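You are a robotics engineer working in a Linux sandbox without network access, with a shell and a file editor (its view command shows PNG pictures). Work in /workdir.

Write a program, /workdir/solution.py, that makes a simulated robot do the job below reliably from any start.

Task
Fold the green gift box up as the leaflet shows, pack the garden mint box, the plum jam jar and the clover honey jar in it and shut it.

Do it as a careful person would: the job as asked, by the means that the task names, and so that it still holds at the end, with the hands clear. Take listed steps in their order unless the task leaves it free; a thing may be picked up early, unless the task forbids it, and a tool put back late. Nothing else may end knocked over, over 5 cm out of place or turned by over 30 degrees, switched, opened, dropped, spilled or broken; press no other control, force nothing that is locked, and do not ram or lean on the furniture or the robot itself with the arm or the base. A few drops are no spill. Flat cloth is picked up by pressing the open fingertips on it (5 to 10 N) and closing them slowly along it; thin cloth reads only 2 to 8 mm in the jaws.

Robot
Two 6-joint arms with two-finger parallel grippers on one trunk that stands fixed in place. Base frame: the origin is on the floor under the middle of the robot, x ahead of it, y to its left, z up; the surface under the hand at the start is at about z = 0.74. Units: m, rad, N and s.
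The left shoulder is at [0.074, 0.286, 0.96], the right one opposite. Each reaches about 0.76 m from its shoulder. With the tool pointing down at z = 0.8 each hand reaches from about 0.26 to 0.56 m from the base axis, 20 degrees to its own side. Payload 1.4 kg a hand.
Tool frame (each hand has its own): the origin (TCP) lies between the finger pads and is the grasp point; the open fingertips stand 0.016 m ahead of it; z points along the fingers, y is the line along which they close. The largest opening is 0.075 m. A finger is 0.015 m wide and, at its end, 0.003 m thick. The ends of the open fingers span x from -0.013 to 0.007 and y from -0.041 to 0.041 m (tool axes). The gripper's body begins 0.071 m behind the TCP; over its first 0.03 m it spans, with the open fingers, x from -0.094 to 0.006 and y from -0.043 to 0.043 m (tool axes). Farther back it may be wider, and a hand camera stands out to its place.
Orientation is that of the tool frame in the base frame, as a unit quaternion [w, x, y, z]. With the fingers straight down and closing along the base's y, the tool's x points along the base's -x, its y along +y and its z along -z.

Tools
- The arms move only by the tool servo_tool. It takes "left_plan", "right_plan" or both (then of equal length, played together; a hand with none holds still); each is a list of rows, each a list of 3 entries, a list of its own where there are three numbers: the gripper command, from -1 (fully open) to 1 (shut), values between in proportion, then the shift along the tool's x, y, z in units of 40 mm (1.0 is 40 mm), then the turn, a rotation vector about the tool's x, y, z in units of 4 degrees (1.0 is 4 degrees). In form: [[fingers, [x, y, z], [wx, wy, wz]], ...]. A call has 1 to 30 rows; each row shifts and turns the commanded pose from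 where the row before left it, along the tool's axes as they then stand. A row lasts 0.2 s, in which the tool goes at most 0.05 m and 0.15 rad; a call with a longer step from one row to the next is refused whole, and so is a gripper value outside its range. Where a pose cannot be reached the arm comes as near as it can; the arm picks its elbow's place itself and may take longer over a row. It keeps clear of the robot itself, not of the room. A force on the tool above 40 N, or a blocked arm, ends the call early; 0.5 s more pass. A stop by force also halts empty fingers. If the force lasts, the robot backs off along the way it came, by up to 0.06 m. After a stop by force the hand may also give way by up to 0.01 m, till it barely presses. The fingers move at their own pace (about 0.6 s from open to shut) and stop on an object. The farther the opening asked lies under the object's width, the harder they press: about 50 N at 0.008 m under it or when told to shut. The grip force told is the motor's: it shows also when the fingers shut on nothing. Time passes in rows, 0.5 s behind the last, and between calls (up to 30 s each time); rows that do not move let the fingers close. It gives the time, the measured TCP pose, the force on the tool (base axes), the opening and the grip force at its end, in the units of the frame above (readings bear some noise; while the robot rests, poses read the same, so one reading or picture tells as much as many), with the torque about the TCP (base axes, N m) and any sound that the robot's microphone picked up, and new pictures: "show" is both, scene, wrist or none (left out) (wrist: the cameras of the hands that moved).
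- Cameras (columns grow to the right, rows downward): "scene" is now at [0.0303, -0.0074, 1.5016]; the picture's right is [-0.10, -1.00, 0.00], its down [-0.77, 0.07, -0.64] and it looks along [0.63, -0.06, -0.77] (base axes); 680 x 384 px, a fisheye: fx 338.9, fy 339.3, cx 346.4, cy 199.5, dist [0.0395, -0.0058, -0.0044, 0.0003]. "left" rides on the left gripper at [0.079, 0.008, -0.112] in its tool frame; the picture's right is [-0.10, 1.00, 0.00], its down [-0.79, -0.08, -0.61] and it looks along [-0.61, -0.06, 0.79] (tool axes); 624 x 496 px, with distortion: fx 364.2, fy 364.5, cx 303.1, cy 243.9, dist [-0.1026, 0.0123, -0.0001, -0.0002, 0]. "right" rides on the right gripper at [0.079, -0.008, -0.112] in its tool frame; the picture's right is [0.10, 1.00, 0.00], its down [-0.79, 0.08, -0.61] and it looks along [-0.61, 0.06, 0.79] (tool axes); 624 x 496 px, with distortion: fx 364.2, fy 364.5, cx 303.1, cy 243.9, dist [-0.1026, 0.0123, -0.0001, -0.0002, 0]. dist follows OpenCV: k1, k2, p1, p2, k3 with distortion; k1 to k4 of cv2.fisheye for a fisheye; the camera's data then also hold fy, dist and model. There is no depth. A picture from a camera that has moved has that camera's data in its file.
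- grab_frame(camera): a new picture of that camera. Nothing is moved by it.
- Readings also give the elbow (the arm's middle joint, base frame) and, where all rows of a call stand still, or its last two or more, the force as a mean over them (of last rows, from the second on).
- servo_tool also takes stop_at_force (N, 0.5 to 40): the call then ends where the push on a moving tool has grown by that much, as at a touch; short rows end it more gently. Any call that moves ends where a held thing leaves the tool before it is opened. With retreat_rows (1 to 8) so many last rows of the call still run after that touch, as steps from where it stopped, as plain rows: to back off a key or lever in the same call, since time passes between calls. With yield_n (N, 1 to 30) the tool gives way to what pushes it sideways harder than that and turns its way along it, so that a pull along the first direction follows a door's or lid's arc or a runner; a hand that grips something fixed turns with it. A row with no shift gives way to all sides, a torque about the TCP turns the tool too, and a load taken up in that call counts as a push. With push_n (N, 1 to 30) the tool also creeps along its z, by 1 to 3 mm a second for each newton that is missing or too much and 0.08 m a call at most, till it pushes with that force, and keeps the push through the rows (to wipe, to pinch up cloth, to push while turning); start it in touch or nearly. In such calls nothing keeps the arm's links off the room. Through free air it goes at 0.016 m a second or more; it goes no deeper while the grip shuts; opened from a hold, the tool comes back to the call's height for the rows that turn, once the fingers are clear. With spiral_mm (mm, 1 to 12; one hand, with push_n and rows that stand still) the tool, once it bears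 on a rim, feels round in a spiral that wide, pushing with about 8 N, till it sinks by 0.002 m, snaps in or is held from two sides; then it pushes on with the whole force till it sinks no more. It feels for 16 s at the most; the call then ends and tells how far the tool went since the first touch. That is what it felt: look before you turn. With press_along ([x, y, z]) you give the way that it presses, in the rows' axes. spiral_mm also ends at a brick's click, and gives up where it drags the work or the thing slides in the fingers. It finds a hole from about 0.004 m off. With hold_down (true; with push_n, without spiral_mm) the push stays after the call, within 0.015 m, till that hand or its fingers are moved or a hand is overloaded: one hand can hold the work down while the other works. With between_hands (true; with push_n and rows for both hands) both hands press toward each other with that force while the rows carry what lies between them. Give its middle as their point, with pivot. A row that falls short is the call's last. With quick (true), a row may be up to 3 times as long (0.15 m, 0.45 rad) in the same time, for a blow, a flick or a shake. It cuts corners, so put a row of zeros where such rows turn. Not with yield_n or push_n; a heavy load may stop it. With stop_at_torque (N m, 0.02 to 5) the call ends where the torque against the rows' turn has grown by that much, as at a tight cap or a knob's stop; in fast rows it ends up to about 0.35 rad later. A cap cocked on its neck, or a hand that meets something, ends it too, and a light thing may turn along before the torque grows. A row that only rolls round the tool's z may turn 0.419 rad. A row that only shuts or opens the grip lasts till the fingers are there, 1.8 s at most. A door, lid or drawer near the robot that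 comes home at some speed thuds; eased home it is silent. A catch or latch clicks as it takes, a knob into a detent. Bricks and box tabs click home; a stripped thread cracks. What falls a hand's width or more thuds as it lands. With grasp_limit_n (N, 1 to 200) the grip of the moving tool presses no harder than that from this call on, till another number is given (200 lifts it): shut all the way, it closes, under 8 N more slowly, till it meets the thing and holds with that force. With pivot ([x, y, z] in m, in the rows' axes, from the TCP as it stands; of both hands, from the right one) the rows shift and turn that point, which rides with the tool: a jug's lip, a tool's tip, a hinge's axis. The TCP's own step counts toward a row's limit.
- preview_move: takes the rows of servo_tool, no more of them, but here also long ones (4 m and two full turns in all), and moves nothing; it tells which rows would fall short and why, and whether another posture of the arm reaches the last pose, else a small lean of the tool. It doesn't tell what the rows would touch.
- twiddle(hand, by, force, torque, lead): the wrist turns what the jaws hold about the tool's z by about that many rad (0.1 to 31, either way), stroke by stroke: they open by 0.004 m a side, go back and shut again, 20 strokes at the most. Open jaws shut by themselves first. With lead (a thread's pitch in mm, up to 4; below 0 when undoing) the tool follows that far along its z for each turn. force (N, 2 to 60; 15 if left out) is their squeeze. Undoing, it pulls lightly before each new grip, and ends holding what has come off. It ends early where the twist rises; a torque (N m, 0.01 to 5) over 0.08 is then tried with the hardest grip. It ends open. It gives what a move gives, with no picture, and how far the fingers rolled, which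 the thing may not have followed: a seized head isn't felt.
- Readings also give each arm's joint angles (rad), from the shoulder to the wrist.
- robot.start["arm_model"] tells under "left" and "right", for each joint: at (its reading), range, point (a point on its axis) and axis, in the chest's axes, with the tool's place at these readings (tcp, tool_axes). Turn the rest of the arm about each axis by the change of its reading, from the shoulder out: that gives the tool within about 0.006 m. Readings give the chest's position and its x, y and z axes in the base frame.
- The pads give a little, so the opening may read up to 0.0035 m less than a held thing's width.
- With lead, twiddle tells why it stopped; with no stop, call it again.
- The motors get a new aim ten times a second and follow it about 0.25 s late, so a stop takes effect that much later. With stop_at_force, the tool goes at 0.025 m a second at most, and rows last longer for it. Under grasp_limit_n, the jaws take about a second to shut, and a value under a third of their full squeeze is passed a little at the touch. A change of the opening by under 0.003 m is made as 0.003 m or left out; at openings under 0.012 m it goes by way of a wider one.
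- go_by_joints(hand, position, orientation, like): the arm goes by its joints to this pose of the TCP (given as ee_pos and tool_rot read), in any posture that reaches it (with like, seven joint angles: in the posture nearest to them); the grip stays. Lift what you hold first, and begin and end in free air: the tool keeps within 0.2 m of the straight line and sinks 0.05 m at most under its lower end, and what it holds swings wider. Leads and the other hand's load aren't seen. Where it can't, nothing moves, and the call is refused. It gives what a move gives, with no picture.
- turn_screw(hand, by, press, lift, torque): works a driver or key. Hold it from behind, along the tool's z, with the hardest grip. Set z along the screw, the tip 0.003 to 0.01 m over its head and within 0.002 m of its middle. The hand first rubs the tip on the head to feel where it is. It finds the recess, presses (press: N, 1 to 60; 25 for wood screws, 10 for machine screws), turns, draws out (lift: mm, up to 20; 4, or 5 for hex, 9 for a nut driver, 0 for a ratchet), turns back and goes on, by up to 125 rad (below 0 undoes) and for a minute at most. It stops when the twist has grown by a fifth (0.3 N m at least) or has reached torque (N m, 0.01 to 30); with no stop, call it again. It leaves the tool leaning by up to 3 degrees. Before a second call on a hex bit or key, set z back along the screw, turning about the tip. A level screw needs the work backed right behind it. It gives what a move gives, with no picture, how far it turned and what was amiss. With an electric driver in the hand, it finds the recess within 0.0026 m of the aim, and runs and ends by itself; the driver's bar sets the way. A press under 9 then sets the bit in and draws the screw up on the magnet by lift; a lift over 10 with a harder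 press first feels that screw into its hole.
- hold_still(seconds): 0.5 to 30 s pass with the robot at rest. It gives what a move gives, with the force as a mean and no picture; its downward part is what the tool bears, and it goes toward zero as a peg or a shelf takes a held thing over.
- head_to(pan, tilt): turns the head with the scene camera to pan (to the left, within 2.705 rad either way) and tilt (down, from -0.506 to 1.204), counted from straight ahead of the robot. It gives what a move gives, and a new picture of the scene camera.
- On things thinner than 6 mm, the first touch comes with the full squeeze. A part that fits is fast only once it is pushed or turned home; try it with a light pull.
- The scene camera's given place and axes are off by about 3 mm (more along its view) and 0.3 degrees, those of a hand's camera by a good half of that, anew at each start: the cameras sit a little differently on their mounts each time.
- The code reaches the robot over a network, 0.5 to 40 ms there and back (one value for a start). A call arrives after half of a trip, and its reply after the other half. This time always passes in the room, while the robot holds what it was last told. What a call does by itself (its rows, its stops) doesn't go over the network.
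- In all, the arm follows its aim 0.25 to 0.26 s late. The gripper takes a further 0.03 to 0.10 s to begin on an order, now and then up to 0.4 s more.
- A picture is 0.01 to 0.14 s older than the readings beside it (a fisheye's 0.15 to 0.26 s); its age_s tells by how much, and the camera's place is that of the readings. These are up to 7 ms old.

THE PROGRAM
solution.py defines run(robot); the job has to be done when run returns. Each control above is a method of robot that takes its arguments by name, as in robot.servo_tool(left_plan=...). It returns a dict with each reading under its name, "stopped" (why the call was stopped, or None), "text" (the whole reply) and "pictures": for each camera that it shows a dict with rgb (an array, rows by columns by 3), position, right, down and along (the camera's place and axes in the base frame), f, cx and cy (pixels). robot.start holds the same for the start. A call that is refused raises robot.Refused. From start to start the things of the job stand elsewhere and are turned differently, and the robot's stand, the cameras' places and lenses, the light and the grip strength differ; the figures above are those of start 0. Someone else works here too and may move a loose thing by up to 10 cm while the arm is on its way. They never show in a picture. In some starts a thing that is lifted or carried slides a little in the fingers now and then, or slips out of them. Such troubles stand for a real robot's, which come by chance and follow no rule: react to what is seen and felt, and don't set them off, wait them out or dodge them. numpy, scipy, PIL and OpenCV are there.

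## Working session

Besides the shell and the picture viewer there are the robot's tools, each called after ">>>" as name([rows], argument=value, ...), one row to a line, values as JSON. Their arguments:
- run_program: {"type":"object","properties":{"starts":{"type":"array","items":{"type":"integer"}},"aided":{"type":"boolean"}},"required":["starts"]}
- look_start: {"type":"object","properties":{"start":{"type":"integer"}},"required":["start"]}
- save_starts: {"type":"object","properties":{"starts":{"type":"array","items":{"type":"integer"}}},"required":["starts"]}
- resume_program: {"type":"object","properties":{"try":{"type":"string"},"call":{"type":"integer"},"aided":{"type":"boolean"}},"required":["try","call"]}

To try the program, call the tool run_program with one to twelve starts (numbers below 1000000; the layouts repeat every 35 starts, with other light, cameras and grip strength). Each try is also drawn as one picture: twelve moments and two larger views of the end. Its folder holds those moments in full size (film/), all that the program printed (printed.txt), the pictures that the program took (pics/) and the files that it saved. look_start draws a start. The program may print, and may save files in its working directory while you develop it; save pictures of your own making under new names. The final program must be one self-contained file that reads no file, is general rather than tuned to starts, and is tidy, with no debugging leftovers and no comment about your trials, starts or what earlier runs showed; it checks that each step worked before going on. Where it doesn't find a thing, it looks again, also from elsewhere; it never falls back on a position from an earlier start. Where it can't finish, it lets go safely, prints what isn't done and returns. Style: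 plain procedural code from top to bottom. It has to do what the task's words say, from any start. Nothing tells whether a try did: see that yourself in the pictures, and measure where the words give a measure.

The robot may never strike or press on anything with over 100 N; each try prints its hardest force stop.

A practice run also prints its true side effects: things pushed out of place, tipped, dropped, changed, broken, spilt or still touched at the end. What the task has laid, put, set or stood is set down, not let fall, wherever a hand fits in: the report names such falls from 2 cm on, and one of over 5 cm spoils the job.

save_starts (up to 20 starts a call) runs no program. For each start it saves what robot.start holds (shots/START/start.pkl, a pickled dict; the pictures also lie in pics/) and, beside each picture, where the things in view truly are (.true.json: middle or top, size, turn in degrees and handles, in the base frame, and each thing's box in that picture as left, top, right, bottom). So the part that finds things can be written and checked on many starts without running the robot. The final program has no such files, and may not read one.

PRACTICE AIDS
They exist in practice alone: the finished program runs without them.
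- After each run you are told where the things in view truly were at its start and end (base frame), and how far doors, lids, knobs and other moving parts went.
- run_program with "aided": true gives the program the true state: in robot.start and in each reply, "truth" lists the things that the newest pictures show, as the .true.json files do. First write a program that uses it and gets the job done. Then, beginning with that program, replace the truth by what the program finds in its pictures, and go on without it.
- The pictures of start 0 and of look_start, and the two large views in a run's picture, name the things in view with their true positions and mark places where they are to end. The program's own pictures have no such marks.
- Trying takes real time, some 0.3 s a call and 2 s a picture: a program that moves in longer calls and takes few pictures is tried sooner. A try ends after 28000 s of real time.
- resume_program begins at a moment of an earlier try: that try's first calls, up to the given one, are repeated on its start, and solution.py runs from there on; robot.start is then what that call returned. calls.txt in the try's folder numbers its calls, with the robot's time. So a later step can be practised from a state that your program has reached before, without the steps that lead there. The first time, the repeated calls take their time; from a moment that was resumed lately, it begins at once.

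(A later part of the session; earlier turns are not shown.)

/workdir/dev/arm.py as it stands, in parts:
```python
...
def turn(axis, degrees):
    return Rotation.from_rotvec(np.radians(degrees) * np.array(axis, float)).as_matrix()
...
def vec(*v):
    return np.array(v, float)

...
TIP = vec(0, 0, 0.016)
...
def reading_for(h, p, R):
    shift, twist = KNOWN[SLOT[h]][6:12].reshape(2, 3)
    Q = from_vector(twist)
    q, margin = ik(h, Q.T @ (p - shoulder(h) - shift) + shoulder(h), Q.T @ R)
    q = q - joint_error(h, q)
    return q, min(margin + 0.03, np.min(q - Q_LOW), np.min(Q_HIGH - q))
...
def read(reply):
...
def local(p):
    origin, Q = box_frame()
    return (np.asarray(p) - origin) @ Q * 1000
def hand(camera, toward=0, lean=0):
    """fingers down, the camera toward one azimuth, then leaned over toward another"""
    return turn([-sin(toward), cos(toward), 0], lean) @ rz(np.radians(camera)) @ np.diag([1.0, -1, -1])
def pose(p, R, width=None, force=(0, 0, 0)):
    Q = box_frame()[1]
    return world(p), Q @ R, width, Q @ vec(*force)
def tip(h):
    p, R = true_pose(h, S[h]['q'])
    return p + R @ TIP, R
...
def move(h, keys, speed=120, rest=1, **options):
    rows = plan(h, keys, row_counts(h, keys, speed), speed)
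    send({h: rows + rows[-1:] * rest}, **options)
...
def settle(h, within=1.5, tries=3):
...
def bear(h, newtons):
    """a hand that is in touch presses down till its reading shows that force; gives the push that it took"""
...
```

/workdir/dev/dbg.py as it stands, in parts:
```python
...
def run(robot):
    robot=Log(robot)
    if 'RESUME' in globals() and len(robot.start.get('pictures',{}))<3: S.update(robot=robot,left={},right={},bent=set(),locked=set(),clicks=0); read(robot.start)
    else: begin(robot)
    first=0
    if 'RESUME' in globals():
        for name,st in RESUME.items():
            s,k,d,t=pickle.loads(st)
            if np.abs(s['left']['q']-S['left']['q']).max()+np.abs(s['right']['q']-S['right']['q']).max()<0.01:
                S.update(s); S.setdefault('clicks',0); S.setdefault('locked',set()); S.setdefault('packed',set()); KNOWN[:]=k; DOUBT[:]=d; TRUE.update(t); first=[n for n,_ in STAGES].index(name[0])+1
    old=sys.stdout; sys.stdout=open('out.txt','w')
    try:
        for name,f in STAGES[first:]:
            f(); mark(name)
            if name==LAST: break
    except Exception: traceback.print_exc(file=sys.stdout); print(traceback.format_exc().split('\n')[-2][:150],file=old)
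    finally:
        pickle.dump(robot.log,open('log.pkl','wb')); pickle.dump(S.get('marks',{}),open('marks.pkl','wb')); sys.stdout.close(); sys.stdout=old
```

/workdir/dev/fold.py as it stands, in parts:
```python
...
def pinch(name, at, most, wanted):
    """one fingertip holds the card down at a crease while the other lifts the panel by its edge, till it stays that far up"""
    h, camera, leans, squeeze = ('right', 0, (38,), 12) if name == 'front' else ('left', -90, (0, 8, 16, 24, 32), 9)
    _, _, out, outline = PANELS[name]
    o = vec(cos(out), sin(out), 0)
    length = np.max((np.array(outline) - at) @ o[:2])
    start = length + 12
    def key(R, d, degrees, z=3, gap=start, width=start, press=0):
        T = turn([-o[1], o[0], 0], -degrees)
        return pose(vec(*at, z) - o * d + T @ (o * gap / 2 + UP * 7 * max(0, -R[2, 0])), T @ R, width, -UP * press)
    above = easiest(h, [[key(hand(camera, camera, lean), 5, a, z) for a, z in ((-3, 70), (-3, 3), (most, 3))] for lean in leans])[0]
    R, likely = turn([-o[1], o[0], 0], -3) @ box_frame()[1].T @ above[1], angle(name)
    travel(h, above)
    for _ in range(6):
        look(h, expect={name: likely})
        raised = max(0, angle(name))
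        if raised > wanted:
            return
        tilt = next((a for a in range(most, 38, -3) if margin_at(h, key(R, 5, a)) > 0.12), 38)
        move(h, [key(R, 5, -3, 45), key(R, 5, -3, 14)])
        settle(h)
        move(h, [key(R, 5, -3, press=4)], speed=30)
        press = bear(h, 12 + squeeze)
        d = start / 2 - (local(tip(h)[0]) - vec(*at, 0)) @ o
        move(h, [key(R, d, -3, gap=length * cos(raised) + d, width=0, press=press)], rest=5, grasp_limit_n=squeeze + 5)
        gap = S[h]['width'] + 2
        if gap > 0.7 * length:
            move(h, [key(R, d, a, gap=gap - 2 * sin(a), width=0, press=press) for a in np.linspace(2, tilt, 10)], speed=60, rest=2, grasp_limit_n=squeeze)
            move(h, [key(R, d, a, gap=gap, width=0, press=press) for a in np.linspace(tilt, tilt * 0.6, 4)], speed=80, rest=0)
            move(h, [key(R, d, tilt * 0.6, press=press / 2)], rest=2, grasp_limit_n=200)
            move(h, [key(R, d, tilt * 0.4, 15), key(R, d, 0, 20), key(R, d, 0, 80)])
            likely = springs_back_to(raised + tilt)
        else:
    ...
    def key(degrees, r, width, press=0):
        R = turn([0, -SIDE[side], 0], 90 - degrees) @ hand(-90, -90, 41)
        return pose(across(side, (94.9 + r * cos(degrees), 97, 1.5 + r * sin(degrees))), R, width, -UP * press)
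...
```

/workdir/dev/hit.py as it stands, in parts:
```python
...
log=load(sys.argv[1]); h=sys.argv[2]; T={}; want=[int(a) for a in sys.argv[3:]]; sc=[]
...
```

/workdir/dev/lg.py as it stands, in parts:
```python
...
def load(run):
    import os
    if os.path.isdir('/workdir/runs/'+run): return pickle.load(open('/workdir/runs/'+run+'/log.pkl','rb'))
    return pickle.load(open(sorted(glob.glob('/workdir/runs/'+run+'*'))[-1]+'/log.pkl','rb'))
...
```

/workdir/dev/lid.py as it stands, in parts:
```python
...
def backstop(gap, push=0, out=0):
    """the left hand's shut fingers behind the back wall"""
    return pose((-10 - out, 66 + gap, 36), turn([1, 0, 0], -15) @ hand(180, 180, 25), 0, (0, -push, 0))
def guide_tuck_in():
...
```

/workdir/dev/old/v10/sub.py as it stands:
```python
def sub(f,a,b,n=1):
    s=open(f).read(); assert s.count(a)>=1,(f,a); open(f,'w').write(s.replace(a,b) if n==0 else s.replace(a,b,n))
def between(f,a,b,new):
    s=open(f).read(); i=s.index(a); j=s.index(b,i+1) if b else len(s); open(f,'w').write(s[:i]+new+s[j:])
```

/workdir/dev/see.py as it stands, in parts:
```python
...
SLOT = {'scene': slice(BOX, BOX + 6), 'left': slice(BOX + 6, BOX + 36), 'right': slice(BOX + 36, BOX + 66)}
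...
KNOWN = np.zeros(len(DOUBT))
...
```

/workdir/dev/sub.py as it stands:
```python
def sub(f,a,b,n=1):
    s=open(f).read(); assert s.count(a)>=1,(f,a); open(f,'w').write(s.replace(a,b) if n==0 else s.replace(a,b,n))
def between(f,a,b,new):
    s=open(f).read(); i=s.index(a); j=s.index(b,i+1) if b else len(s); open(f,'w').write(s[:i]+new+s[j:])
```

```bash
cd /workdir/dev && cat > t30.py <<'E'
exec(''.join(open('/workdir/dev/'+f).read() for f in ('arm.py','vis.py','see.py','table.py','fold.py','items.py','lid.py')))
import pickle
np.set_printoptions(suppress=True,linewidth=200,precision=2)
for run in ('096_start53','096_start55'):
  s,k,d,t=pickle.loads(pickle.load(open('/workdir/runs/%s/marks.pkl'%run,'rb'))['wings']); KNOWN[:]=k
  print(run,np.degrees(KNOWN[SLOT['left']][12:18]), KNOWN[SLOT['left']][6:9]*1000)
  for x in (0.405,0.415,0.425,0.44):
    KNOWN[:3]=x,0.174,np.radians(-88)
    out=[]
    for roll,cam,tow,lean in ((-15,180,180,25),(-15,180,180,35),(-15,180,180,45),(-8,180,180,25),(-15,200,200,35),(-15,180,180,55)):
        R=turn([1,0,0],roll)@hand(cam,tow,lean)
        ks=[pose((-10-o,66+g,36),R) for g,o in ((14,150),(14,40),(0,0))]
        out.append([min(reading_for('left',p-R@TIP,R)[1] for p,R,*_ in ks)])
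    R=turn([1,0,0],-15)@hand(180,180,25)
    print(x,np.ravel(out), [reading_for('left',p-R@TIP,R)[0] for p,R,*_ in [pose((-10-o,66+g,36),R) for g,o in ((14,150),(0,0))]])
E
python3 t30.py; grep -B1 -A12 "Trying again, as the front" ../runs/096_start53/out.txt | head -0; sed -n '/MARK ears/,/Trying again/p' ../runs/096_start53/out.txt | sed -E 's/  +/ /g; s/ ?\[ ?/[/g' | cut -c1-120 | head -60
```

```text
096_start53 [-0.   -0.53  1.74 -6.14  1.04  2.01] [-13.64   3.28   6.37]
0.405 [-0.02 -0.09 -0.21  0.23  0.32 -0.41] [array([0.15, 1.16, 0.84, 1.55, 0.39, 1.66]), array([-0.16,  1.05,  1.03,  1.31,  0.47,  1.32])]
0.415 [-0.08 -0.17 -0.32  0.19  0.28 -0.52] [array([0.15, 1.22, 0.71, 1.62, 0.39, 1.65]), array([-0.16,  1.1 ,  0.93,  1.37,  0.47,  1.32])]
0.425 [-0.18 -0.31 -0.43  0.15  0.24 -0.51] [array([0.14, 1.32, 0.52, 1.71, 0.39, 1.65]), array([-0.16,  1.16,  0.81,  1.42,  0.47,  1.33])]
0.44 [-0.33 -0.37 -0.42  0.06  0.17 -0.51] [array([0.14, 1.47, 0.21, 1.86, 0.39, 1.65]), array([-0.15,  1.28,  0.57,  1.55,  0.47,  1.33])]
096_start55 [-0.23  0.95  0.17  0.47 -1.11  1.3 ] [3.13 0.76 4.4 ]
0.405 [ 0.18  0.1  -0.01  0.37  0.48 -0.16] [array([0.16, 1.05, 1.04, 1.36, 0.42, 1.68]), array([-0.16,  0.96,  1.21,  1.13,  0.5 ,  1.33])]
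0.415 [ 0.13  0.05 -0.06  0.37  0.45 -0.24] [array([0.16, 1.1 , 0.94, 1.41, 0.42, 1.68]), array([-0.16,  1.  ,  1.12,  1.17,  0.5 ,  1.33])]
0.425 [ 0.07 -0.01 -0.14  0.33  0.41 -0.41] [array([0.16, 1.16, 0.82, 1.46, 0.43, 1.67]), array([-0.15,  1.05,  1.03,  1.22,  0.5 ,  1.34])]
0.44 [-0.05 -0.18 -0.32  0.26  0.35 -0.41] [array([0.15, 1.29, 0.57, 1.59, 0.43, 1.67]), array([-0.15,  1.14,  0.86,  1.3 ,  0.5 ,  1.34])]
MARK ears 393
L #398 pinch:14 392 151 -86 err 3 3 -0 190/0,88/0 F 0(0) | li=25 lbe=88 lw=20 rbe=87 ri=22
 m #399 pinch:19 r[59.6 -96.1 13.7] err[-0. -5. -3.] F[1. 0. 2.] w 74.8 0.1
 m #401 pinch:20 settled r[59.9 -90.3 16.4] err[-0. 1. 0.] F[0. -0. -2.] w 74.8 0.0
 m #402 pinch:21 r[62.8 -95.3 4.9] err[3. -4. -0.] F[2. -0. 8.] w 74.8 0.0
 m #404 pinch:22 r[63.7 -98.6 1.8] err[4. -7. -4.] F[2. 0. 21.] w 74.7 0.0
 m #406 pinch:22 r[65.4 -101.1 -0. ] err[5. -10. -5.] F[3. -1. 23.] w 74.7 0.1
 m #406 pinch:22 bear 21 r[65.4 -101.1 -0. ] err[5. -10. -5.] F[3. -1. 23.] w 74.7 0.1
 m #408 pinch:24 r[64. -102.8 1.3] err[4. -10. -5.] F[2. -1. 21.] w 59.4 8.2
 m #410 pinch:27 r[64.6 -65.7 1.3] err[5. 15. -27.] F[-2. 1. 16.] w 0.0 40.8
 m #411 pinch:28 r[70.6 -75.3 3.8] err[11. 13. -17.] F[-1. 3. 14.] w 0.0 39.8
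 m #412 pinch:29 r[70. -103.5 23.1] err[10. -9. -1.] F[1. 1. 11.] w 74.0 0.1
 m #413 pinch:30 r[60.5 -97.6 86.2] err[1. 3. 2.] F[-0. -1. -1.] w 74.5 0.1
L #415 pinch:14 381 142 -86 err 3 2 -0 198/1,102/0 F 1(0) | li=25 lbe=87 lw=20 rbe=87 ri=22
 m #417 pinch:19 r[62.9 -93.2 13.4] err[3. -2. -3.] F[-0. 0. 1.] w 74.5 0.1
 m #419 pinch:20 settled r[59.2 -90.5 16.2] err[-1. 1. -0.] F[1. 1. -2.] w 74.5 0.1
 m #421 pinch:21 r[62.3 -94.7 5.3] err[2. -3. -0.] F[4. -1. 10.] w 74.5 0.0
 m #423 pinch:22 r[63.8 -97.5 2.4] err[4. -6. -3.] F[2. 1. 17.] w 74.4 0.1
 m #425 pinch:22 r[66.5 -101.9 -1.4] err[7. -10. -7.] F[3. -0. 26.] w 74.4 0.1
 m #425 pinch:22 bear 24 r[66.5 -101.9 -1.4] err[7. -10. -7.] F[3. -0. 26.] w 74.4 0.1
 m #427 pinch:24 r[66.2 -104.8 -0.5] err[6. -12. -6.] F[2. -1. 24.] w 57.8 12.9
 m #429 pinch:27 r[64.6 -66.9 0.2] err[5. 13. -28.] F[-3. 2. 18.] w 0.0 18.5
 m #430 pinch:28 r[91.1 -99.2 1.9] err[31. -11. -20.] F[1. 3. 19.] w 0.0 17.2
 m #431 pinch:29 r[87.2 -125.8 25.9] err[27. -31. 1.] F[3. -1. 15.] w 73.6 0.2
 m #433 pinch:30 r[60.4 -98.5 85.5] err[0. 3. 1.] F[-0. -0. -1.] w 74.5 0.0
L #435 pinch:14 383 146 -88 err 3 2 -1 198/1,96/0 F 1(0) | li=25 lbe=87 lw=20 rbe=87 ri=22
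 m #437 pinch:19 r[64.3 -93.2 12.4] err[4. -2. -4.] F[0. -0. 1.] w 74.5 0.1
 m #439 pinch:20 settled r[60.9 -92.5 16.2] err[1. -1. -0.] F[0. -0. -2.] w 74.5 0.0
 m #441 pinch:21 r[64.6 -95.1 5.3] err[5. -4. -0.] F[3. -1. 10.] w 74.5 0.0
 m #443 pinch:22 r[65.5 -98.3 2.3] err[6. -7. -3.] F[3. 1. 19.] w 74.5 0.0
 m #445 pinch:22 r[67.3 -100.8 0.5] err[7. -9. -5.] F[4. 0. 25.] w 74.5 0.1
 m #445 pinch:22 bear 22 r[67.3 -100.8 0.5] err[7. -9. -5.] F[4. 0. 25.] w 74.5 0.1
 m #447 pinch:24 r[67. -101.9 1. ] err[7. -9. -5.] F[3. -1. 23.] w 60.1 10.2
 m #449 pinch:27 r[66.8 -66.2 1.6] err[7. 13. -27.] F[-3. 1. 17.] w 0.6 0.1
 m #450 pinch:28 r[73. -73.6 3.4] err[13. 15. -19.] F[-0. 6. 17.] w 0.0 43.3
 m #451 pinch:29 r[71.8 -101.3 24. ] err[12. -8. -1.] F[1. 1. 12.] w 73.8 0.0
 m #453 pinch:30 r[59.3 -98.1 85.9] err[-1. 3. 2.] F[1. -1. -1.] w 74.4 0.1
L #455 pinch:14 373 139 -88 err 3 2 0 203/0,95/0 F 1(0) | li=25 lbe=87 lw=20 rbe=87 ri=22
 m #457 pinch:19 r[63.2 -92.7 12.3] err[3. -1. -4.] F[-0. 1. 1.] w 74.4 0.0
 m #461 pinch:20 settled r[59. -90.9 16.4] err[-1. 1. 0.] F[-1. 2. -2.] w 74.4 0.1
 m #463 pinch:21 r[63.2 -95.6 4.8] err[3. -4. -1.] F[4. 1. 11.] w 74.4 0.0
 m #465 pinch:22 r[64.6 -97.4 2.7] err[5. -6. -3.] F[3. 0. 19.] w 74.2 0.0
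 m #467 pinch:22 r[65.5 -98.8 1.2] err[6. -7. -4.] F[3. -1. 23.] w 74.2 0.1
 m #467 pinch:22 bear 21 r[65.5 -98.8 1.2] err[6. -7. -4.] F[3. -1. 23.] w 74.2 0.1
 m #469 pinch:24 r[64.5 -100.1 1.7] err[4. -8. -4.] F[2. -2. 22.] w 61.1 14.2
 m #471 pinch:27 r[64.3 -61.9 1. ] err[4. 16. -28.] F[-3. 2. 15.] w 0.0 5.4
 m #472 pinch:28 r[72.5 -72.6 3.6] err[12. 14. -19.] F[-1. 5. 16.] w 0.0 5.9
 m #473 pinch:29 r[71.3 -99.8 24. ] err[11. -8. -1.] F[1. 0. 12.] w 74.0 0.1
 m #475 pinch:30 r[59.9 -95.4 84.9] err[-0. 3. 1.] F[-0. -0. -2.] w 74.5 0.1
L #477 pinch:14 364 130 -88 err 3 2 -0 205/2,103/0 F 1(0) | li=25 lbe=87 lw=20 rbe=87 ri=22
 m #479 pinch:19 r[63.7 -93.2 12. ] err[4. -2. -4.] F[0. 1. 1.] w 74.5 0.1
 m #481 pinch:20 settled r[60.5 -92.3 15.3] err[0. -1. -1.] F[0. -0. -1.] w 74.5 0.1
 m #483 pinch:21 r[64.3 -95.1 5. ] err[4. -4. -0.] F[4. -0. 12.] w 74.5 0.1
 m #485 pinch:22 r[64.7 -97.2 3. ] err[5. -6. -2.] F[3. 1. 19.] w 74.4 0.0
 m #487 pinch:22 r[66.4 -99.6 1.2] err[6. -8. -4.] F[4. 0. 24.] w 74.4 0.1
 m #487 pinch:22 bear 22 r[66.4 -99.6 1.2] err[6. -8. -4.] F[4. 0. 24.] w 74.4 0.1
 m #489 pinch:24 r[66.6 -101.4 0.9] err[7. -9. -5.] F[3. -1. 23.] w 61.2 15.4
 m #491 pinch:27 r[65.1 -64. 1.3] err[5. 15. -28.] F[-3. 1. 16.] w 0.0 12.5
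 m #493 pinch:28 r[71.6 -72.6 4.4] err[12. 15. -18.] F[-1. 4. 15.] w 0.0 11.7
 m #495 pinch:29 r[70.2 -100.8 24. ] err[10. -8. -1.] F[1. 1. 12.] w 73.8 0.0
```

```bash
cd /workdir/dev && grep -h "^cal\|^table" ../runs/096_start5[135]/out.txt | sed -E 's/  +/ /g; s/ ?\[ ?/[/g'; sed -n '/Trying again, as the front/,/MARK front/p' ../runs/096_start53/out.txt | grep -E "^L|pinch:2[4-7]" | sed -E 's/  +/ /g; s/ ?\[ ?/[/g' | cut -c1-100 | head -30; for r in ../runs/09[246]*; do echo -n "$(basename $r | cut -d t -f3):$(sed -n '/MARK ears/,/MARK front/p' $r/out.txt | grep -c 'pinch:24') "; done
```

```text
cal l[1. -1. 2.][0.5 -0. 0.6 -1.1 2.1 3.8] scene[0.4 -0.9 -2.2][0.06 -0.07 0.09]
cal r[15. 2. -5.][-0.5 2.4 -1.8 5.8 -0.1 -4. ] scene[0.4 0.3 -3.8][0.02 -0.02 0.2 ]
table[0.268 0.744]
cal l[-2. -0. 5.][0.3 0.7 0.6 -1.1 1.9 3.7] scene[0.5 0.1 -3.9][0. -0.01 0.2 ]
cal r[18. 3. -9.][-0.3 1.2 -1.6 6.1 0.1 -3.8] scene[0.5 0.2 -4.2][-0.01 0.01 0.22]
cal l[-10. 2. 3.][0.3 -0.9 1.3 -5.5 1. 2.1] scene[0. -1.9 -0.9][0.05 -0.03 0.08]
cal r[14. 5. 0.][0. 0.6 0.1 2.3 1.6 -0.5] scene[0.6 -1. -2.5][-0.05 0. 0.24]
table[0.22 0.704]
cal l[-13. 3. 6.][0. -0.5 1.7 -6.1 1. 2. ] scene[0.9 -1.3 -2.5][-0.08 -0.02 0.26]
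cal r[15. 6. 3.][-0.1 0.7 0.7 2.1 1.1 -0.5] scene[0.9 -1.4 -2.7][-0.11 -0.02 0.27]
cal l[2. 0. 5.][0.1 1.1 -0.1 0.4 -1.2 1.7] scene[-0.6 -1.3 -3.8][0.01 0.06 -0.11]
cal r[-3. 6. 4.][-0.2 -0.8 1.3 -2.4 0.3 0. ] scene[-0.1 -1.7 -4. ][0.01 0.09 -0.18]
table[0.22 0.712]
cal l[3. 1. 4.][-0.2 1. 0.2 0.5 -1.1 1.3] scene[0.2 -2.1 -4.5][-0.02 0.08 -0.19]
cal r[-2. 4. 5.][0.2 -0.2 1. -2.1 0.6 0.6] scene[-0.1 -2.4 -4.9][-0.06 0.11 -0.18]
L #551 persist:18 353 122 -88 err 3 1 -1 254/1,131/14,155/10 F 19(0) lfe 0(0) rfe 1(0) | li=25 lbe=8
L #556 pinch:14 352 125 -88 err 2 4 -1 173/1,90/9 F 19(20) | F=20 li=25 lbe=87 lw=20 rbe=87 ri=22
 m #576 pinch:24 r[65.3 -94.4 2.1] err[5. -6. -4.] F[4. -2. 22.] w 57.4 10.8
 m #578 pinch:27 r[64.4 -74.7 22.6] err[4. -0. -5.] F[-2. -2. 20.] w 54.0 12.3
L #586 pinch:14 349 122 -87 err 3 2 -0 167/0,94/0 F 33(36) | F=36 li=25 lbe=87 lw=20 rbe=87 ri=22
L #591 hold_base:3 348 121 -87 err 2 1 -0 227/0,106/14 | F=36 li=25 lbe=87 lw=20 rbe=87 ri=22
L #600 raise_front:10 349 123 -87 err 3 3 -0 127/0,57/0 | F=36 li=25 lbe=87 lw=20 rbe=87 ri=22
L #648 raise_front:21 355 120 -84 err 4 3 -0 166/0,74/4 F 87(88) lfe -13(-14) rfe -12(-14) | F=88 lf
46:2 60:2 62:3 64:2 68:4 69:2 37:3 38:2 43:2 45:3 48:2 49:2 35:2 36:2 51:2 53:7 54:2 55:2 
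```

```bash
cd /workdir/dev && cat > t31.py <<'E'
import re,glob,sys
for r in sorted(glob.glob('/workdir/runs/09[2467]*')+glob.glob('/workdir/runs/08[5-9]*')):
    t=open(r+'/out.txt').read()
    if 'MARK ears' not in t: continue
    t=t.split('MARK ears')[1].split('MARK front')[0].split('\n')
    out=[]
    for i,l in enumerate(t):
        if 'pinch:22 bear' in l:
            y=float(re.search(r'\[(.*?)\]',l)[1].split()[1]); w=float(re.search(r' w ([\d.]+)',t[i+1])[1]); w2=float(re.search(r' w ([\d.]+)',t[i+2])[1])
            L=[x for x in t[:i] if x.startswith('L')][-1]; e=re.search(r'err (\S+)',L)[1]; a=re.search(r' F \S+\((-?\d+)\)',L)
            if a and int(a[1])<8: out.append('d%.0f e%s w%.0f %s'%(37.3+(y+59),e,w,'ok' if w2>30 else 'FAIL'))
    print(r.split('start')[1],' | '.join(out))
E
python3 t31.py
```

```text
1 d-0 e-0 w62 ok
22 d-2 e2 w62 FAIL | d-2 e2 w63 ok
28 d-4 e-4 w62 ok
15 d0 e-2 w62 ok
17 d-4 e-1 w61 FAIL | d-2 e-0 w65 ok
22 d-3 e1 w61 FAIL | d0 e1 w62 FAIL | d-2 e1 w61 ok
26 d-2 e3 w66 ok
5 d-5 e-3 w62 ok
7 d-1 e1 w62 ok
46 d1 e2 w62 ok
60 d-3 e2 w65 ok
62 d-10 e0 w61 FAIL | d-8 e0 w61 ok
64 d2 e7 w61 ok
68 d2 e-1 w66 ok
69 d1 e-1 w63 ok
37 d-8 e-1 w61 ok
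38 d-2 e1 w63 ok
43 d-3 e-1 w61 ok
45 d1 e-2 w62 FAIL | d2 e-3 w61 ok
48 d-1 e-2 w62 ok
49 d0 e-0 w65 ok
35 d-1 e5 w61 ok
36 d0 e4 w63 ok
51 d-7 e-1 w62 ok
53 d-5 e3 w59 FAIL | d-6 e3 w58 FAIL | d-4 e3 w60 FAIL | d-2 e3 w61 FAIL | d-3 e3 w61 FAIL | d-0 e3 w64 ok
54 d-2 e-0 w61 ok
55 d-0 e-1 w63 ok
```

```bash
cd /workdir/dev && cat > t32.py <<'E'
import re,glob,sys
for r in sorted(sum((glob.glob('/workdir/runs/%s*'%a) for a in sys.argv[1:]),[])):
    t=open(r+'/out.txt').read().split('\n')
    out=[]
    for i,l in enumerate(t):
        if re.search('pinch:\d+ bear',l):
            L=[x for x in t[:i] if x.startswith('L')][-1]; m=re.search(r'\d+/\d+ (\w+) (-?\d+)\((-?\d+)\)',L)
            err=[float(v) for v in re.search(r'err \[(.*?)\]',l)[1].split()]
            o={'ri':(1,0),'li':(-1,0),'lw':(-1,0),'rbe':(1,0),'lbe':(-1,0),'F':(0,-1)}[m[1]]
            w=float(re.search(r' w ([\d.]+)',t[i+1])[1]); w2=float(re.search(r' w ([\d.]+)',t[i+2])[1])
            out.append('%s%s %+.0f w%.0f%s'%(m[1],'' if int(m[3])<3 else '@'+m[3],-(err[0]*o[0]+err[1]*o[1]),w,'' if w2>30 else ' X'))
    print(r.split('start')[1],'|'.join(out))
E
python3 t32.py 092 094 096 2>/dev/null
```

```text
46 ri +4 w68|li -0 w63|lw -2 w56|rbe -2 w59|rbe@11 +3 w61|lbe -2 w56|lbe@22 -4 w50|F -4 w62|F@20 -4 w56
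60 ri +0 w64|li +1 w61|lw -1 w56|rbe -0 w59|rbe@22 +1 w56|lbe -2 w55|lbe@22 +0 w53|F -8 w65|F@21 -5 w60
62 ri +3 w63|li -1 w64|lw -2 w55|rbe +1 w61|rbe@23 +3 w55|lbe -2 w57|lbe@25 -2 w50 X|F -14 w61 X|F -13 w61|F@16 -17 w59
64 ri +3 w69|li -0 w58|lw -1 w54|rbe +1 w62|rbe@23 +3 w56|lbe +0 w54|lbe@11 +0 w54|F -3 w61|F@17 -2 w59
```

```bash
cd /workdir/dev && python3 - <<'E'
from sub import *
sub('fold.py',"""    h, camera, leans, squeeze = ('right', 0, (38,), 12) if name == 'front' else ('left', -90, (0, 8, 16, 24, 32), 9)""","""    h, camera, leans, squeeze, inset = ('right', 0, (38,), 12, 7) if name == 'front' else ('left', -90, (0, 8, 16, 24, 32), 9, 5)""",1)
sub('fold.py',"""        move(h, [key(R, 5, -3, 45), key(R, 5, -3, 14)])
        settle(h)
        move(h, [key(R, 5, -3, press=4)], speed=30)
        press = bear(h, 12 + squeeze)
        d = start / 2 - (local(tip(h)[0]) - vec(*at, 0)) @ o
""","""        move(h, [key(R, inset, -3, 45), key(R, inset, -3, 14)])
        settle(h)
        move(h, [key(R, inset, -3, press=4)], speed=30)
        press = bear(h, 12 + squeeze)
        d = max(inset - 2, start / 2 - (local(tip(h)[0]) - vec(*at, 0)) @ o)
""",1)
E
cat > t30.py <<'E'
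exec(''.join(open('/workdir/dev/'+f).read() for f in ('arm.py','vis.py','see.py','table.py','fold.py','items.py','lid.py')))
import pickle
np.set_printoptions(suppress=True,linewidth=200,precision=2)
for run in ('096_start53','096_start55'):
  s,k,d,t=pickle.loads(pickle.load(open('/workdir/runs/%s/marks.pkl'%run,'rb'))['wings']); KNOWN[:]=k
  for x in (0.415,0.425,0.44):
    KNOWN[:3]=x,0.174,np.radians(-88)
    print(x,end=' ')
    for roll,cam,tow,lean in ((-15,180,180,25),(-15,180,180,12),(-15,180,180,0),(-11,180,180,25),(-11,180,180,15)):
        R=turn([1,0,0],roll)@hand(cam,tow,lean)
        ks=[pose((-10-o,66+g,36),R) for g,o in ((14,150),(14,100),(14,40),(0,0))]
        print(np.array([reading_for('left',p-R@TIP,R)[1] for p,R,*_ in ks]),end=' ')
    print()
E
python3 t30.py
```

```text
0.415 [-0.08  0.    0.07  0.17] [-0.01  0.01 -0.01  0.06] [ 0.01 -0.02 -0.13 -0.11] [0.08 0.16 0.23 0.32] [0.14 0.17 0.18 0.24] 
0.425 [-0.18 -0.07 -0.01  0.11] [-0.09 -0.07 -0.11 -0.02] [-0.06 -0.11 -0.27 -0.27] [0.03 0.11 0.17 0.27] [0.08 0.12 0.13 0.19] 
0.44 [-0.33 -0.29 -0.24 -0.01] [-0.3  -0.28 -0.25 -0.23] [-0.28 -0.28 -0.27 -0.27] [-0.09  0.01  0.07  0.19] [-0.02  0.02  0.01  0.09] 
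0.415 [0.13 0.21 0.27 0.36] [0.19 0.22 0.21 0.27] [0.22 0.2  0.13 0.15] [0.27 0.34 0.41 0.5 ] [0.32 0.36 0.37 0.43] 
0.425 [0.07 0.15 0.22 0.32] [0.14 0.16 0.15 0.21] [0.17 0.14 0.06 0.08] [0.22 0.3  0.37 0.46] [0.28 0.31 0.33 0.39] 
0.44 [-0.05  0.05  0.11  0.23] [0.03 0.05 0.02 0.11] [ 0.06  0.02 -0.16 -0.16] [0.14 0.23 0.29 0.39] [0.2  0.24 0.25 0.31] 
```

```bash
cd /workdir/dev && python3 - <<'E'
from sub import *
sub('lid.py',"pose((-10 - out, 66 + gap, 36), turn([1, 0, 0], -15) @ hand(180, 180, 25), 0, (0, -push, 0))","pose((-10 - out, 68 + gap, 36), turn([1, 0, 0], -11) @ hand(180, 180, 20), 0, (0, -push, 0))",1)
E
./mk front ears 096_start53 092_start62 094_start45
```

```text
resume 096_start53 393
resume 092_start62 363
resume 094_start45 299
```

>>> resume_program(try="096_start53", call=393, aided=true)

```text
start 53: the program ran to its end; ended at 612 s after 102 calls; force stops 0; side effects: none; picture: runs/097_start53/film.png
truly, at the start (base frame, m): green gift box middle [0.382, 0.179, 0.741], turned -50.0 degrees; garden mint box middle [0.364, -0.166, 0.758], turned 68.0 degrees; green gift box inside top [0.385, 0.182, 0.743], turned -50.0 degrees; plum jam jar middle [0.517, -0.229, 0.764], turned 68.0 degrees; clover honey jar middle [0.441, -0.197, 0.764], turned 68.0 degrees; green gift box front wall middle [0.313, 0.121, 0.741], turned to 0.0 degrees (shut 90.0, open 0.0); preserves tray middle [0.439, -0.197, 0.745], turned 68.0 degrees; green gift box left front ear middle [0.235, 0.214, 0.741], turned to -0.0 degrees (shut 90.0, open 0.0); green gift box right front ear middle [0.392, 0.029, 0.741], turned to -0.0 degrees (shut 90.0, open 0.0); green gift box left outer wall middle [0.298, 0.279, 0.741], turned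 to -0.0 degrees (shut 90.0, open 0.0); green gift box right outer wall middle [0.466, 0.08, 0.741], turned to -0.0 degrees (shut 90.0, open 0.0); green gift box left wall top middle [0.275, 0.305, 0.741], turned to -0.0 degrees (shut 90.0, open 0.0); green gift box back wall middle [0.451, 0.238, 0.741], turned to -0.0 degrees (shut 90.0, open 0.0); green gift box right wall top middle [0.488, 0.054, 0.741], turned to 0.0 degrees (shut 90.0, open 0.0); green gift box left inner wall middle [0.253, 0.331, 0.741], turned to 0.0 degrees (shut 90.0, open 0.0); green gift box left back ear middle [0.371, 0.33, 0.741], turned to 0.0 degrees (shut 90.0, open 0.0)
truly, at the end (base frame, m): green gift box middle [0.373, 0.134, 0.741], turned -83.0 degrees; garden mint box middle [0.365, -0.2, 0.758], turned 64.0 degrees; green gift box inside top [0.376, 0.134, 0.743], turned -83.0 degrees; plum jam jar middle [0.515, -0.271, 0.764], turned 65.0 degrees; clover honey jar middle [0.44, -0.235, 0.764], turned 65.0 degrees; green gift box left inner wall middle [0.349, 0.329, 0.755], turned to 25.2 degrees (shut 90.0, open 0.0); green gift box right inner wall middle [0.396, -0.062, 0.753], turned to 22.3 degrees (shut 90.0, open 0.0); green gift box left wall top middle [0.353, 0.297, 0.742], turned to -0.4 degrees (shut 90.0, open 0.0); green gift box right wall top middle [0.392, -0.03, 0.742], turned to -0.7 degrees (shut 90.0, open 0.0); green gift box left outer wall middle [0.357, 0.263, 0.742], turned to 0.1 degrees (shut 90.0, open 0.0); green gift box right outer wall middle [0.388, 0.005, 0.742], turned to 0.1 degrees (shut 90.0, open 0.0); green gift box left front ear middle [0.288, 0.242, 0.772], turned to -31.5 degrees (shut 90.0, open 0.0); green gift box right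 front ear middle [0.315, 0.009, 0.772], turned to -31.5 degrees (shut 90.0, open 0.0); green gift box left back ear middle [0.45, 0.24, 0.768], turned to 87.1 degrees (shut 90.0, open 0.0); green gift box right back ear middle [0.472, 0.049, 0.768], turned to 87.2 degrees (shut 90.0, open 0.0); preserves tray middle [0.438, -0.235, 0.745], turned 64.0 degrees
truly, parts that move: green gift box front wall turns from 90 (shut) to 0 (open) degrees: 0 at the start, 0 to 155.7 on the way, 92.3 at the end; green gift box left front ear turns from 90 (shut) to 0 (open) degrees: -0 at the start, -60.8 to -0 on the way, -31.5 at the end; green gift box right front ear turns from 90 (shut) to 0 (open) degrees: -0 at the start, -60.8 to 0.1 on the way, -31.5 at the end; green gift box left outer wall turns from 90 (shut) to 0 (open) degrees: -0 at the start, -0 to 0.4 on the way, 0.1 at the end; green gift box right outer wall turns from 90 (shut) to 0 (open) degrees: -0 at the start, -0.1 to 0.3 on the way, 0.1 at the end; green gift box left wall top turns from 90 (shut) to 0 (open) degrees: -0 at the start, -0.5 to 0.2 on the way, -0.4 at the end; green gift box back wall turns from 90 (shut) to 0 (open) degrees: -0 at the start, -0.2 to -0 on the way, 0 at the end; green gift box right wall top turns from 90 (shut) to 0 (open) degrees: 0 at the start, -1.7 to 0.2 on the way, -0.7 at the end
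```

```bash
cd /workdir/dev && grep -E "^L|pinch:2[1-7]" ../runs/097*/out.txt | sed -E 's/  +/ /g; s/ ?\[ ?/[/g' | cut -c1-100 | head -40
```

```text
L #5 pinch:14 392 151 -86 err 3 3 -0 191/0,88/0 F 1(0) | li=25 lbe=88 lw=20 rbe=87 ri=22
 m #10 pinch:21 r[63.2 -94.4 4.5] err[3. -5. -1.] F[1. -1. 10.] w 74.8 0.1
 m #12 pinch:22 r[63.8 -97.7 2.2] err[4. -8. -3.] F[3. 0. 21.] w 74.8 0.0
 m #14 pinch:22 r[64.3 -98.4 1.2] err[4. -9. -4.] F[3. -0. 22.] w 74.8 0.0
 m #14 pinch:22 bear 21 r[64.3 -98.4 1.2] err[4. -9. -4.] F[3. -0. 22.] w 74.8 0.0
 m #16 pinch:24 r[65.1 -97.7 0.8] err[5. -10. -5.] F[5. -5. 25.] w 63.4 13.5
 m #18 pinch:27 r[66.1 -69.2 8.8] err[6. 4. -21.] F[-2. -0. 17.] w 22.9 0.1
L #23 pinch:14 382 141 -86 err 3 1 0 189/2,111/0 F 8(8) | F=8 li=25 lbe=87 lw=20 rbe=87 ri=22
 m #28 pinch:21 r[63.9 -93.7 4.4] err[4. -4. -1.] F[3. 0. 12.] w 74.4 0.0
 m #30 pinch:22 r[64.5 -95. 3.1] err[4. -6. -2.] F[1. 1. 17.] w 74.2 0.1
 m #32 pinch:22 r[67.8 -99.4 -1.2] err[8. -10. -7.] F[3. -0. 25.] w 74.2 0.0
 m #32 pinch:22 bear 24 r[67.8 -99.4 -1.2] err[8. -10. -7.] F[3. -0. 25.] w 74.2 0.0
 m #34 pinch:24 r[67.8 -97.7 -3.3] err[8. -10. -9.] F[5. -4. 26.] w 62.8 14.6
 m #36 pinch:27 r[64.5 -74.9 21.2] err[4. -4. -9.] F[-2. -1. 23.] w 58.5 12.8
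L #41 pinch:14 378 142 -85 err 3 3 -1 179/1,107/0 F 28(29) | F=29 li=25 lbe=87 lw=20 rbe=87 ri=22
 m #49 pinch:21 r[65.1 -93.5 4.8] err[5. -4. -1.] F[3. -0. 10.] w 74.8 0.1
 m #51 pinch:22 r[65. -96.7 2.6] err[5. -7. -3.] F[3. 0. 20.] w 74.7 0.0
 m #53 pinch:22 r[65.9 -99.2 1. ] err[6. -10. -4.] F[3. -0. 23.] w 74.7 0.0
 m #53 pinch:22 bear 21 r[65.9 -99.2 1. ] err[6. -10. -4.] F[3. -0. 23.] w 74.7 0.0
 m #55 pinch:24 r[67.2 -91.8 -1.5] err[7. -7. -7.] F[6. -5. 27.] w 52.5 6.7
 m #57 pinch:27 r[65.7 -50.4 2.1] err[6. 17. -24.] F[-2. -1. 19.] w 3.2 15.2
L #62 pinch:14 376 137 -84 err 5 3 -1 165/0,73/7 F 67(67) | F=67 li=25 lbe=87 lw=20 rbe=87 ri=22
L #67 hold_base:3 375 136 -84 err 4 2 -1 261/0,142/4 | F=67 li=25 lbe=87 lw=20 rbe=87 ri=22
L #76 raise_front:10 376 137 -84 err 5 3 -1 164/0,74/0 | F=67 li=25 lbe=87 lw=20 rbe=87 ri=22
L #98 raise_front:21 378 136 -84 err 6 2 -1 222/2,79/4 F 91(92) lfe -31(-32) rfe -30(-32) | F=92 lfe
```

```bash
cd /workdir/dev && ./mk tidy wings 096_start53
```

```text
resume 096_start53 1190
```

>>> resume_program(try="096_start53", call=1190, aided=true)

```text
start 53: the program ran to its end; ended at 1314 s after 0 calls; force stops 0; side effects: none; picture: runs/098_start53/film.png
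truly, at the start (base frame, m): green gift box middle [0.382, 0.179, 0.741], turned -50.0 degrees; garden mint box middle [0.364, -0.166, 0.758], turned 68.0 degrees; green gift box inside top [0.385, 0.182, 0.743], turned -50.0 degrees; plum jam jar middle [0.517, -0.229, 0.764], turned 68.0 degrees; clover honey jar middle [0.441, -0.197, 0.764], turned 68.0 degrees; green gift box front wall middle [0.313, 0.121, 0.741], turned to 0.0 degrees (shut 90.0, open 0.0); preserves tray middle [0.439, -0.197, 0.745], turned 68.0 degrees; green gift box left front ear middle [0.235, 0.214, 0.741], turned to -0.0 degrees (shut 90.0, open 0.0); green gift box right front ear middle [0.392, 0.029, 0.741], turned to -0.0 degrees (shut 90.0, open 0.0); green gift box left outer wall middle [0.298, 0.279, 0.741], turned to -0.0 degrees (shut 90.0, open 0.0); green gift box right outer wall middle [0.466, 0.08, 0.741], turned to -0.0 degrees (shut 90.0, open 0.0); green gift box left wall top middle [0.275, 0.305, 0.741], turned to -0.0 degrees (shut 90.0, open 0.0); green gift box back wall middle [0.451, 0.238, 0.741], turned to -0.0 degrees (shut 90.0, open 0.0); green gift box right wall top middle [0.488, 0.054, 0.741], turned to 0.0 degrees (shut 90.0, open 0.0); green gift box left inner wall middle [0.253, 0.331, 0.741], turned to 0.0 degrees (shut 90.0, open 0.0); green gift box left back ear middle [0.371, 0.33, 0.741], turned to 0.0 degrees (shut 90.0, open 0.0)
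truly, at the end (base frame, m): green gift box middle [0.413, 0.174, 0.741], turned -86.0 degrees; garden mint box middle [0.42, 0.135, 0.756], turned 4.0 degrees; green gift box inside top [0.417, 0.175, 0.743], turned -86.0 degrees; plum jam jar middle [0.447, 0.191, 0.762], turned 66.0 degrees; clover honey jar middle [0.395, 0.211, 0.762], turned 59.0 degrees; green gift box left lid wing middle [0.446, 0.265, 0.864], turned to 88.2 degrees (shut 90.0, open 0.0); green gift box right lid wing middle [0.457, 0.095, 0.864], turned to 101.0 degrees (shut 90.0, open 0.0); green gift box left wall top middle [0.407, 0.269, 0.805], turned to 87.1 degrees (shut 90.0, open 0.0); green gift box right wall top middle [0.419, 0.079, 0.805], turned to 85.5 degrees (shut 90.0, open 0.0); green gift box left back ear middle [0.44, 0.272, 0.772], turned to 89.5 degrees (shut 90.0, open 0.0); green gift box right outer wall middle [0.419, 0.076, 0.773], turned to 89.6 degrees (shut 90.0, open 0.0); green gift box left inner wall middle [0.407, 0.266, 0.774], turned to 92.3 degrees (shut 90.0, open 0.0); green gift box right back ear middle [0.452, 0.082, 0.772], turned to 89.5 degrees (shut 90.0, open 0.0); green gift box left front ear middle [0.374, 0.267, 0.772], turned to 89.5 degrees (shut 90.0, open 0.0); green gift box lid middle [0.475, 0.178, 0.862], turned to -1.5 degrees (shut 90.0, open 0.0); green gift box tuck flap middle [0.479, 0.179, 0.947], turned to -1.1 degrees (shut 90.0, open 0.0)
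truly, parts that move: green gift box front wall turns from 90 (shut) to 0 (open) degrees: 0 at the start, 0 to 147.6 on the way, 89.4 at the end; green gift box left front ear turns from 90 (shut) to 0 (open) degrees: -0 at the start, -30.3 to 154.7 on the way, 89.5 at the end; green gift box right front ear turns from 90 (shut) to 0 (open) degrees: -0 at the start, -30.3 to 157 on the way, 89.5 at the end; green gift box left outer wall turns from 90 (shut) to 0 (open) degrees: -0 at the start, -0 to 90.5 on the way, 89.6 at the end; green gift box right outer wall turns from 90 (shut) to 0 (open) degrees: -0 at the start, -0 to 90.5 on the way, 89.6 at the end; green gift box left wall top turns from 90 (shut) to 0 (open) degrees: -0 at the start, -1.2 to 89.6 on the way, 87.1 at the end; green gift box back wall turns from 90 (shut) to 0 (open) degrees: -0 at the start, -0.2 to 91.2 on the way, 89.1 at the end; green gift box right wall top turns from 90 (shut) to 0 (open) degrees: 0 at the start, -0.7 to 89.1 on the way, 85.5 at the end
KeyError: 'command'
```

```bash
cd /workdir/dev && ./sm 098; grep -E "guide_tuck_in:1[1-9]|guide_tuck_in:2" ../runs/098*/out.txt | grep -v settled | sed -E 's/  +/ /g; s/ ?\[ ?/[/g; s/F=90.*B=/B=/; s/ [lr](t|i|be|w|fe|o)=[0-9]+//g' | cut -c1-100 | head -40; ./mk tidy
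```

```text
== 098_start53
1 KeyError: 'command'
```

```bash
cd /workdir/dev && cat ../runs/098*/out.txt | tail -12 | cut -c1-150; sed -n '1188,1193p' ../runs/096_start53/calls.txt | cut -c1-100; tail -2 ../runs/096_start53/calls.txt | cut -c1-100; python3 - <<'E'
import pickle,numpy as np
s=pickle.loads(pickle.load(open('/workdir/runs/096_start53/marks.pkl','rb'))['wings'])[0]
print(s['left']['q'].round(3),s['right']['q'].round(3))
l=pickle.load(open('/workdir/runs/098_start53/log.pkl','rb'))[0][3]
print(l['left_joint angles'],l['right_joint angles'],l['time_s'])
L=pickle.load(open('/workdir/runs/096_start53/log.pkl','rb'))
for e in L[1187:1193]: print(e[0],e[1],e[3].get('time_s'),e[3].get('left_joint angles'))
E
```

```text
    f(); mark(name)
    ~^^
  File "solution.py", line 744, in lay_out
    park(h)
    ~~~~^^^
  File "solution.py", line 544, in park
    travel(h, (vec(0.34, 0.47 * SIDE[h], 0.96), hand(180 + 25 * SIDE[h], 180 + 30 * SIDE[h], 15), 75, NONE))
    ~~~~~~^^^^^^^^^^^^^^^^^^^^^^^^^^^^^^^^^^^^^^^^^^^^^^^^^^^^^^^^^^^^^^^^^^^^^^^^^^^^^^^^^^^^^^^^^^^^^^^^^^
  File "solution.py", line 244, in travel
    rows = steps(h, arm['command'], command_for(h, p, F), w)
                    ~~~^^^^^^^^^^^
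KeyError: 'command'
1188 1311.6 s servo_tool
1189 1311.7 s preview_move
1190 1314.4 s servo_tool
1191 1316.3 s servo_tool
1192 1317.4 s servo_tool
1193 1317.4 s grab_frame
1311 1456.2 s grab_frame
1312 1456.2 s grab_frame
[0.248 0.492 1.569 1.107 0.246 1.293] [ 0.602  0.623  1.311  0.902 -0.164 -0.538]
[-0.248, 0.49, 0.0, 1.574, 1.101, 1.328, -1.293] [0.602, 0.628, 0.0, 1.307, 0.908, 1.405, -0.541] 1314.3
1187 preview_move None None
1188 servo_tool 1311.6 [-0.223, -0.086, 0.0, 2.608, -0.096, 1.429, -0.117]
1189 preview_move None None
1190 servo_tool 1314.4 [-0.248, 0.492, 0.0, 1.569, 1.107, 1.325, -1.293]
1191 servo_tool 1316.3 [-0.248, 0.492, 0.0, 1.569, 1.11, 1.325, -1.3]
1192 servo_tool 1317.4 [-0.248, 0.492, 0.0, 1.569, 1.11, 1.325, -1.3]
```

```bash
cd /workdir/dev && sed -i "s/S\['right'\]\['q'\]).max()<0.01:/S['right']['q']).max()<0.04:/" dbg.py && ./mk tidy wings 096_start53
```

```text
resume 096_start53 1190
```

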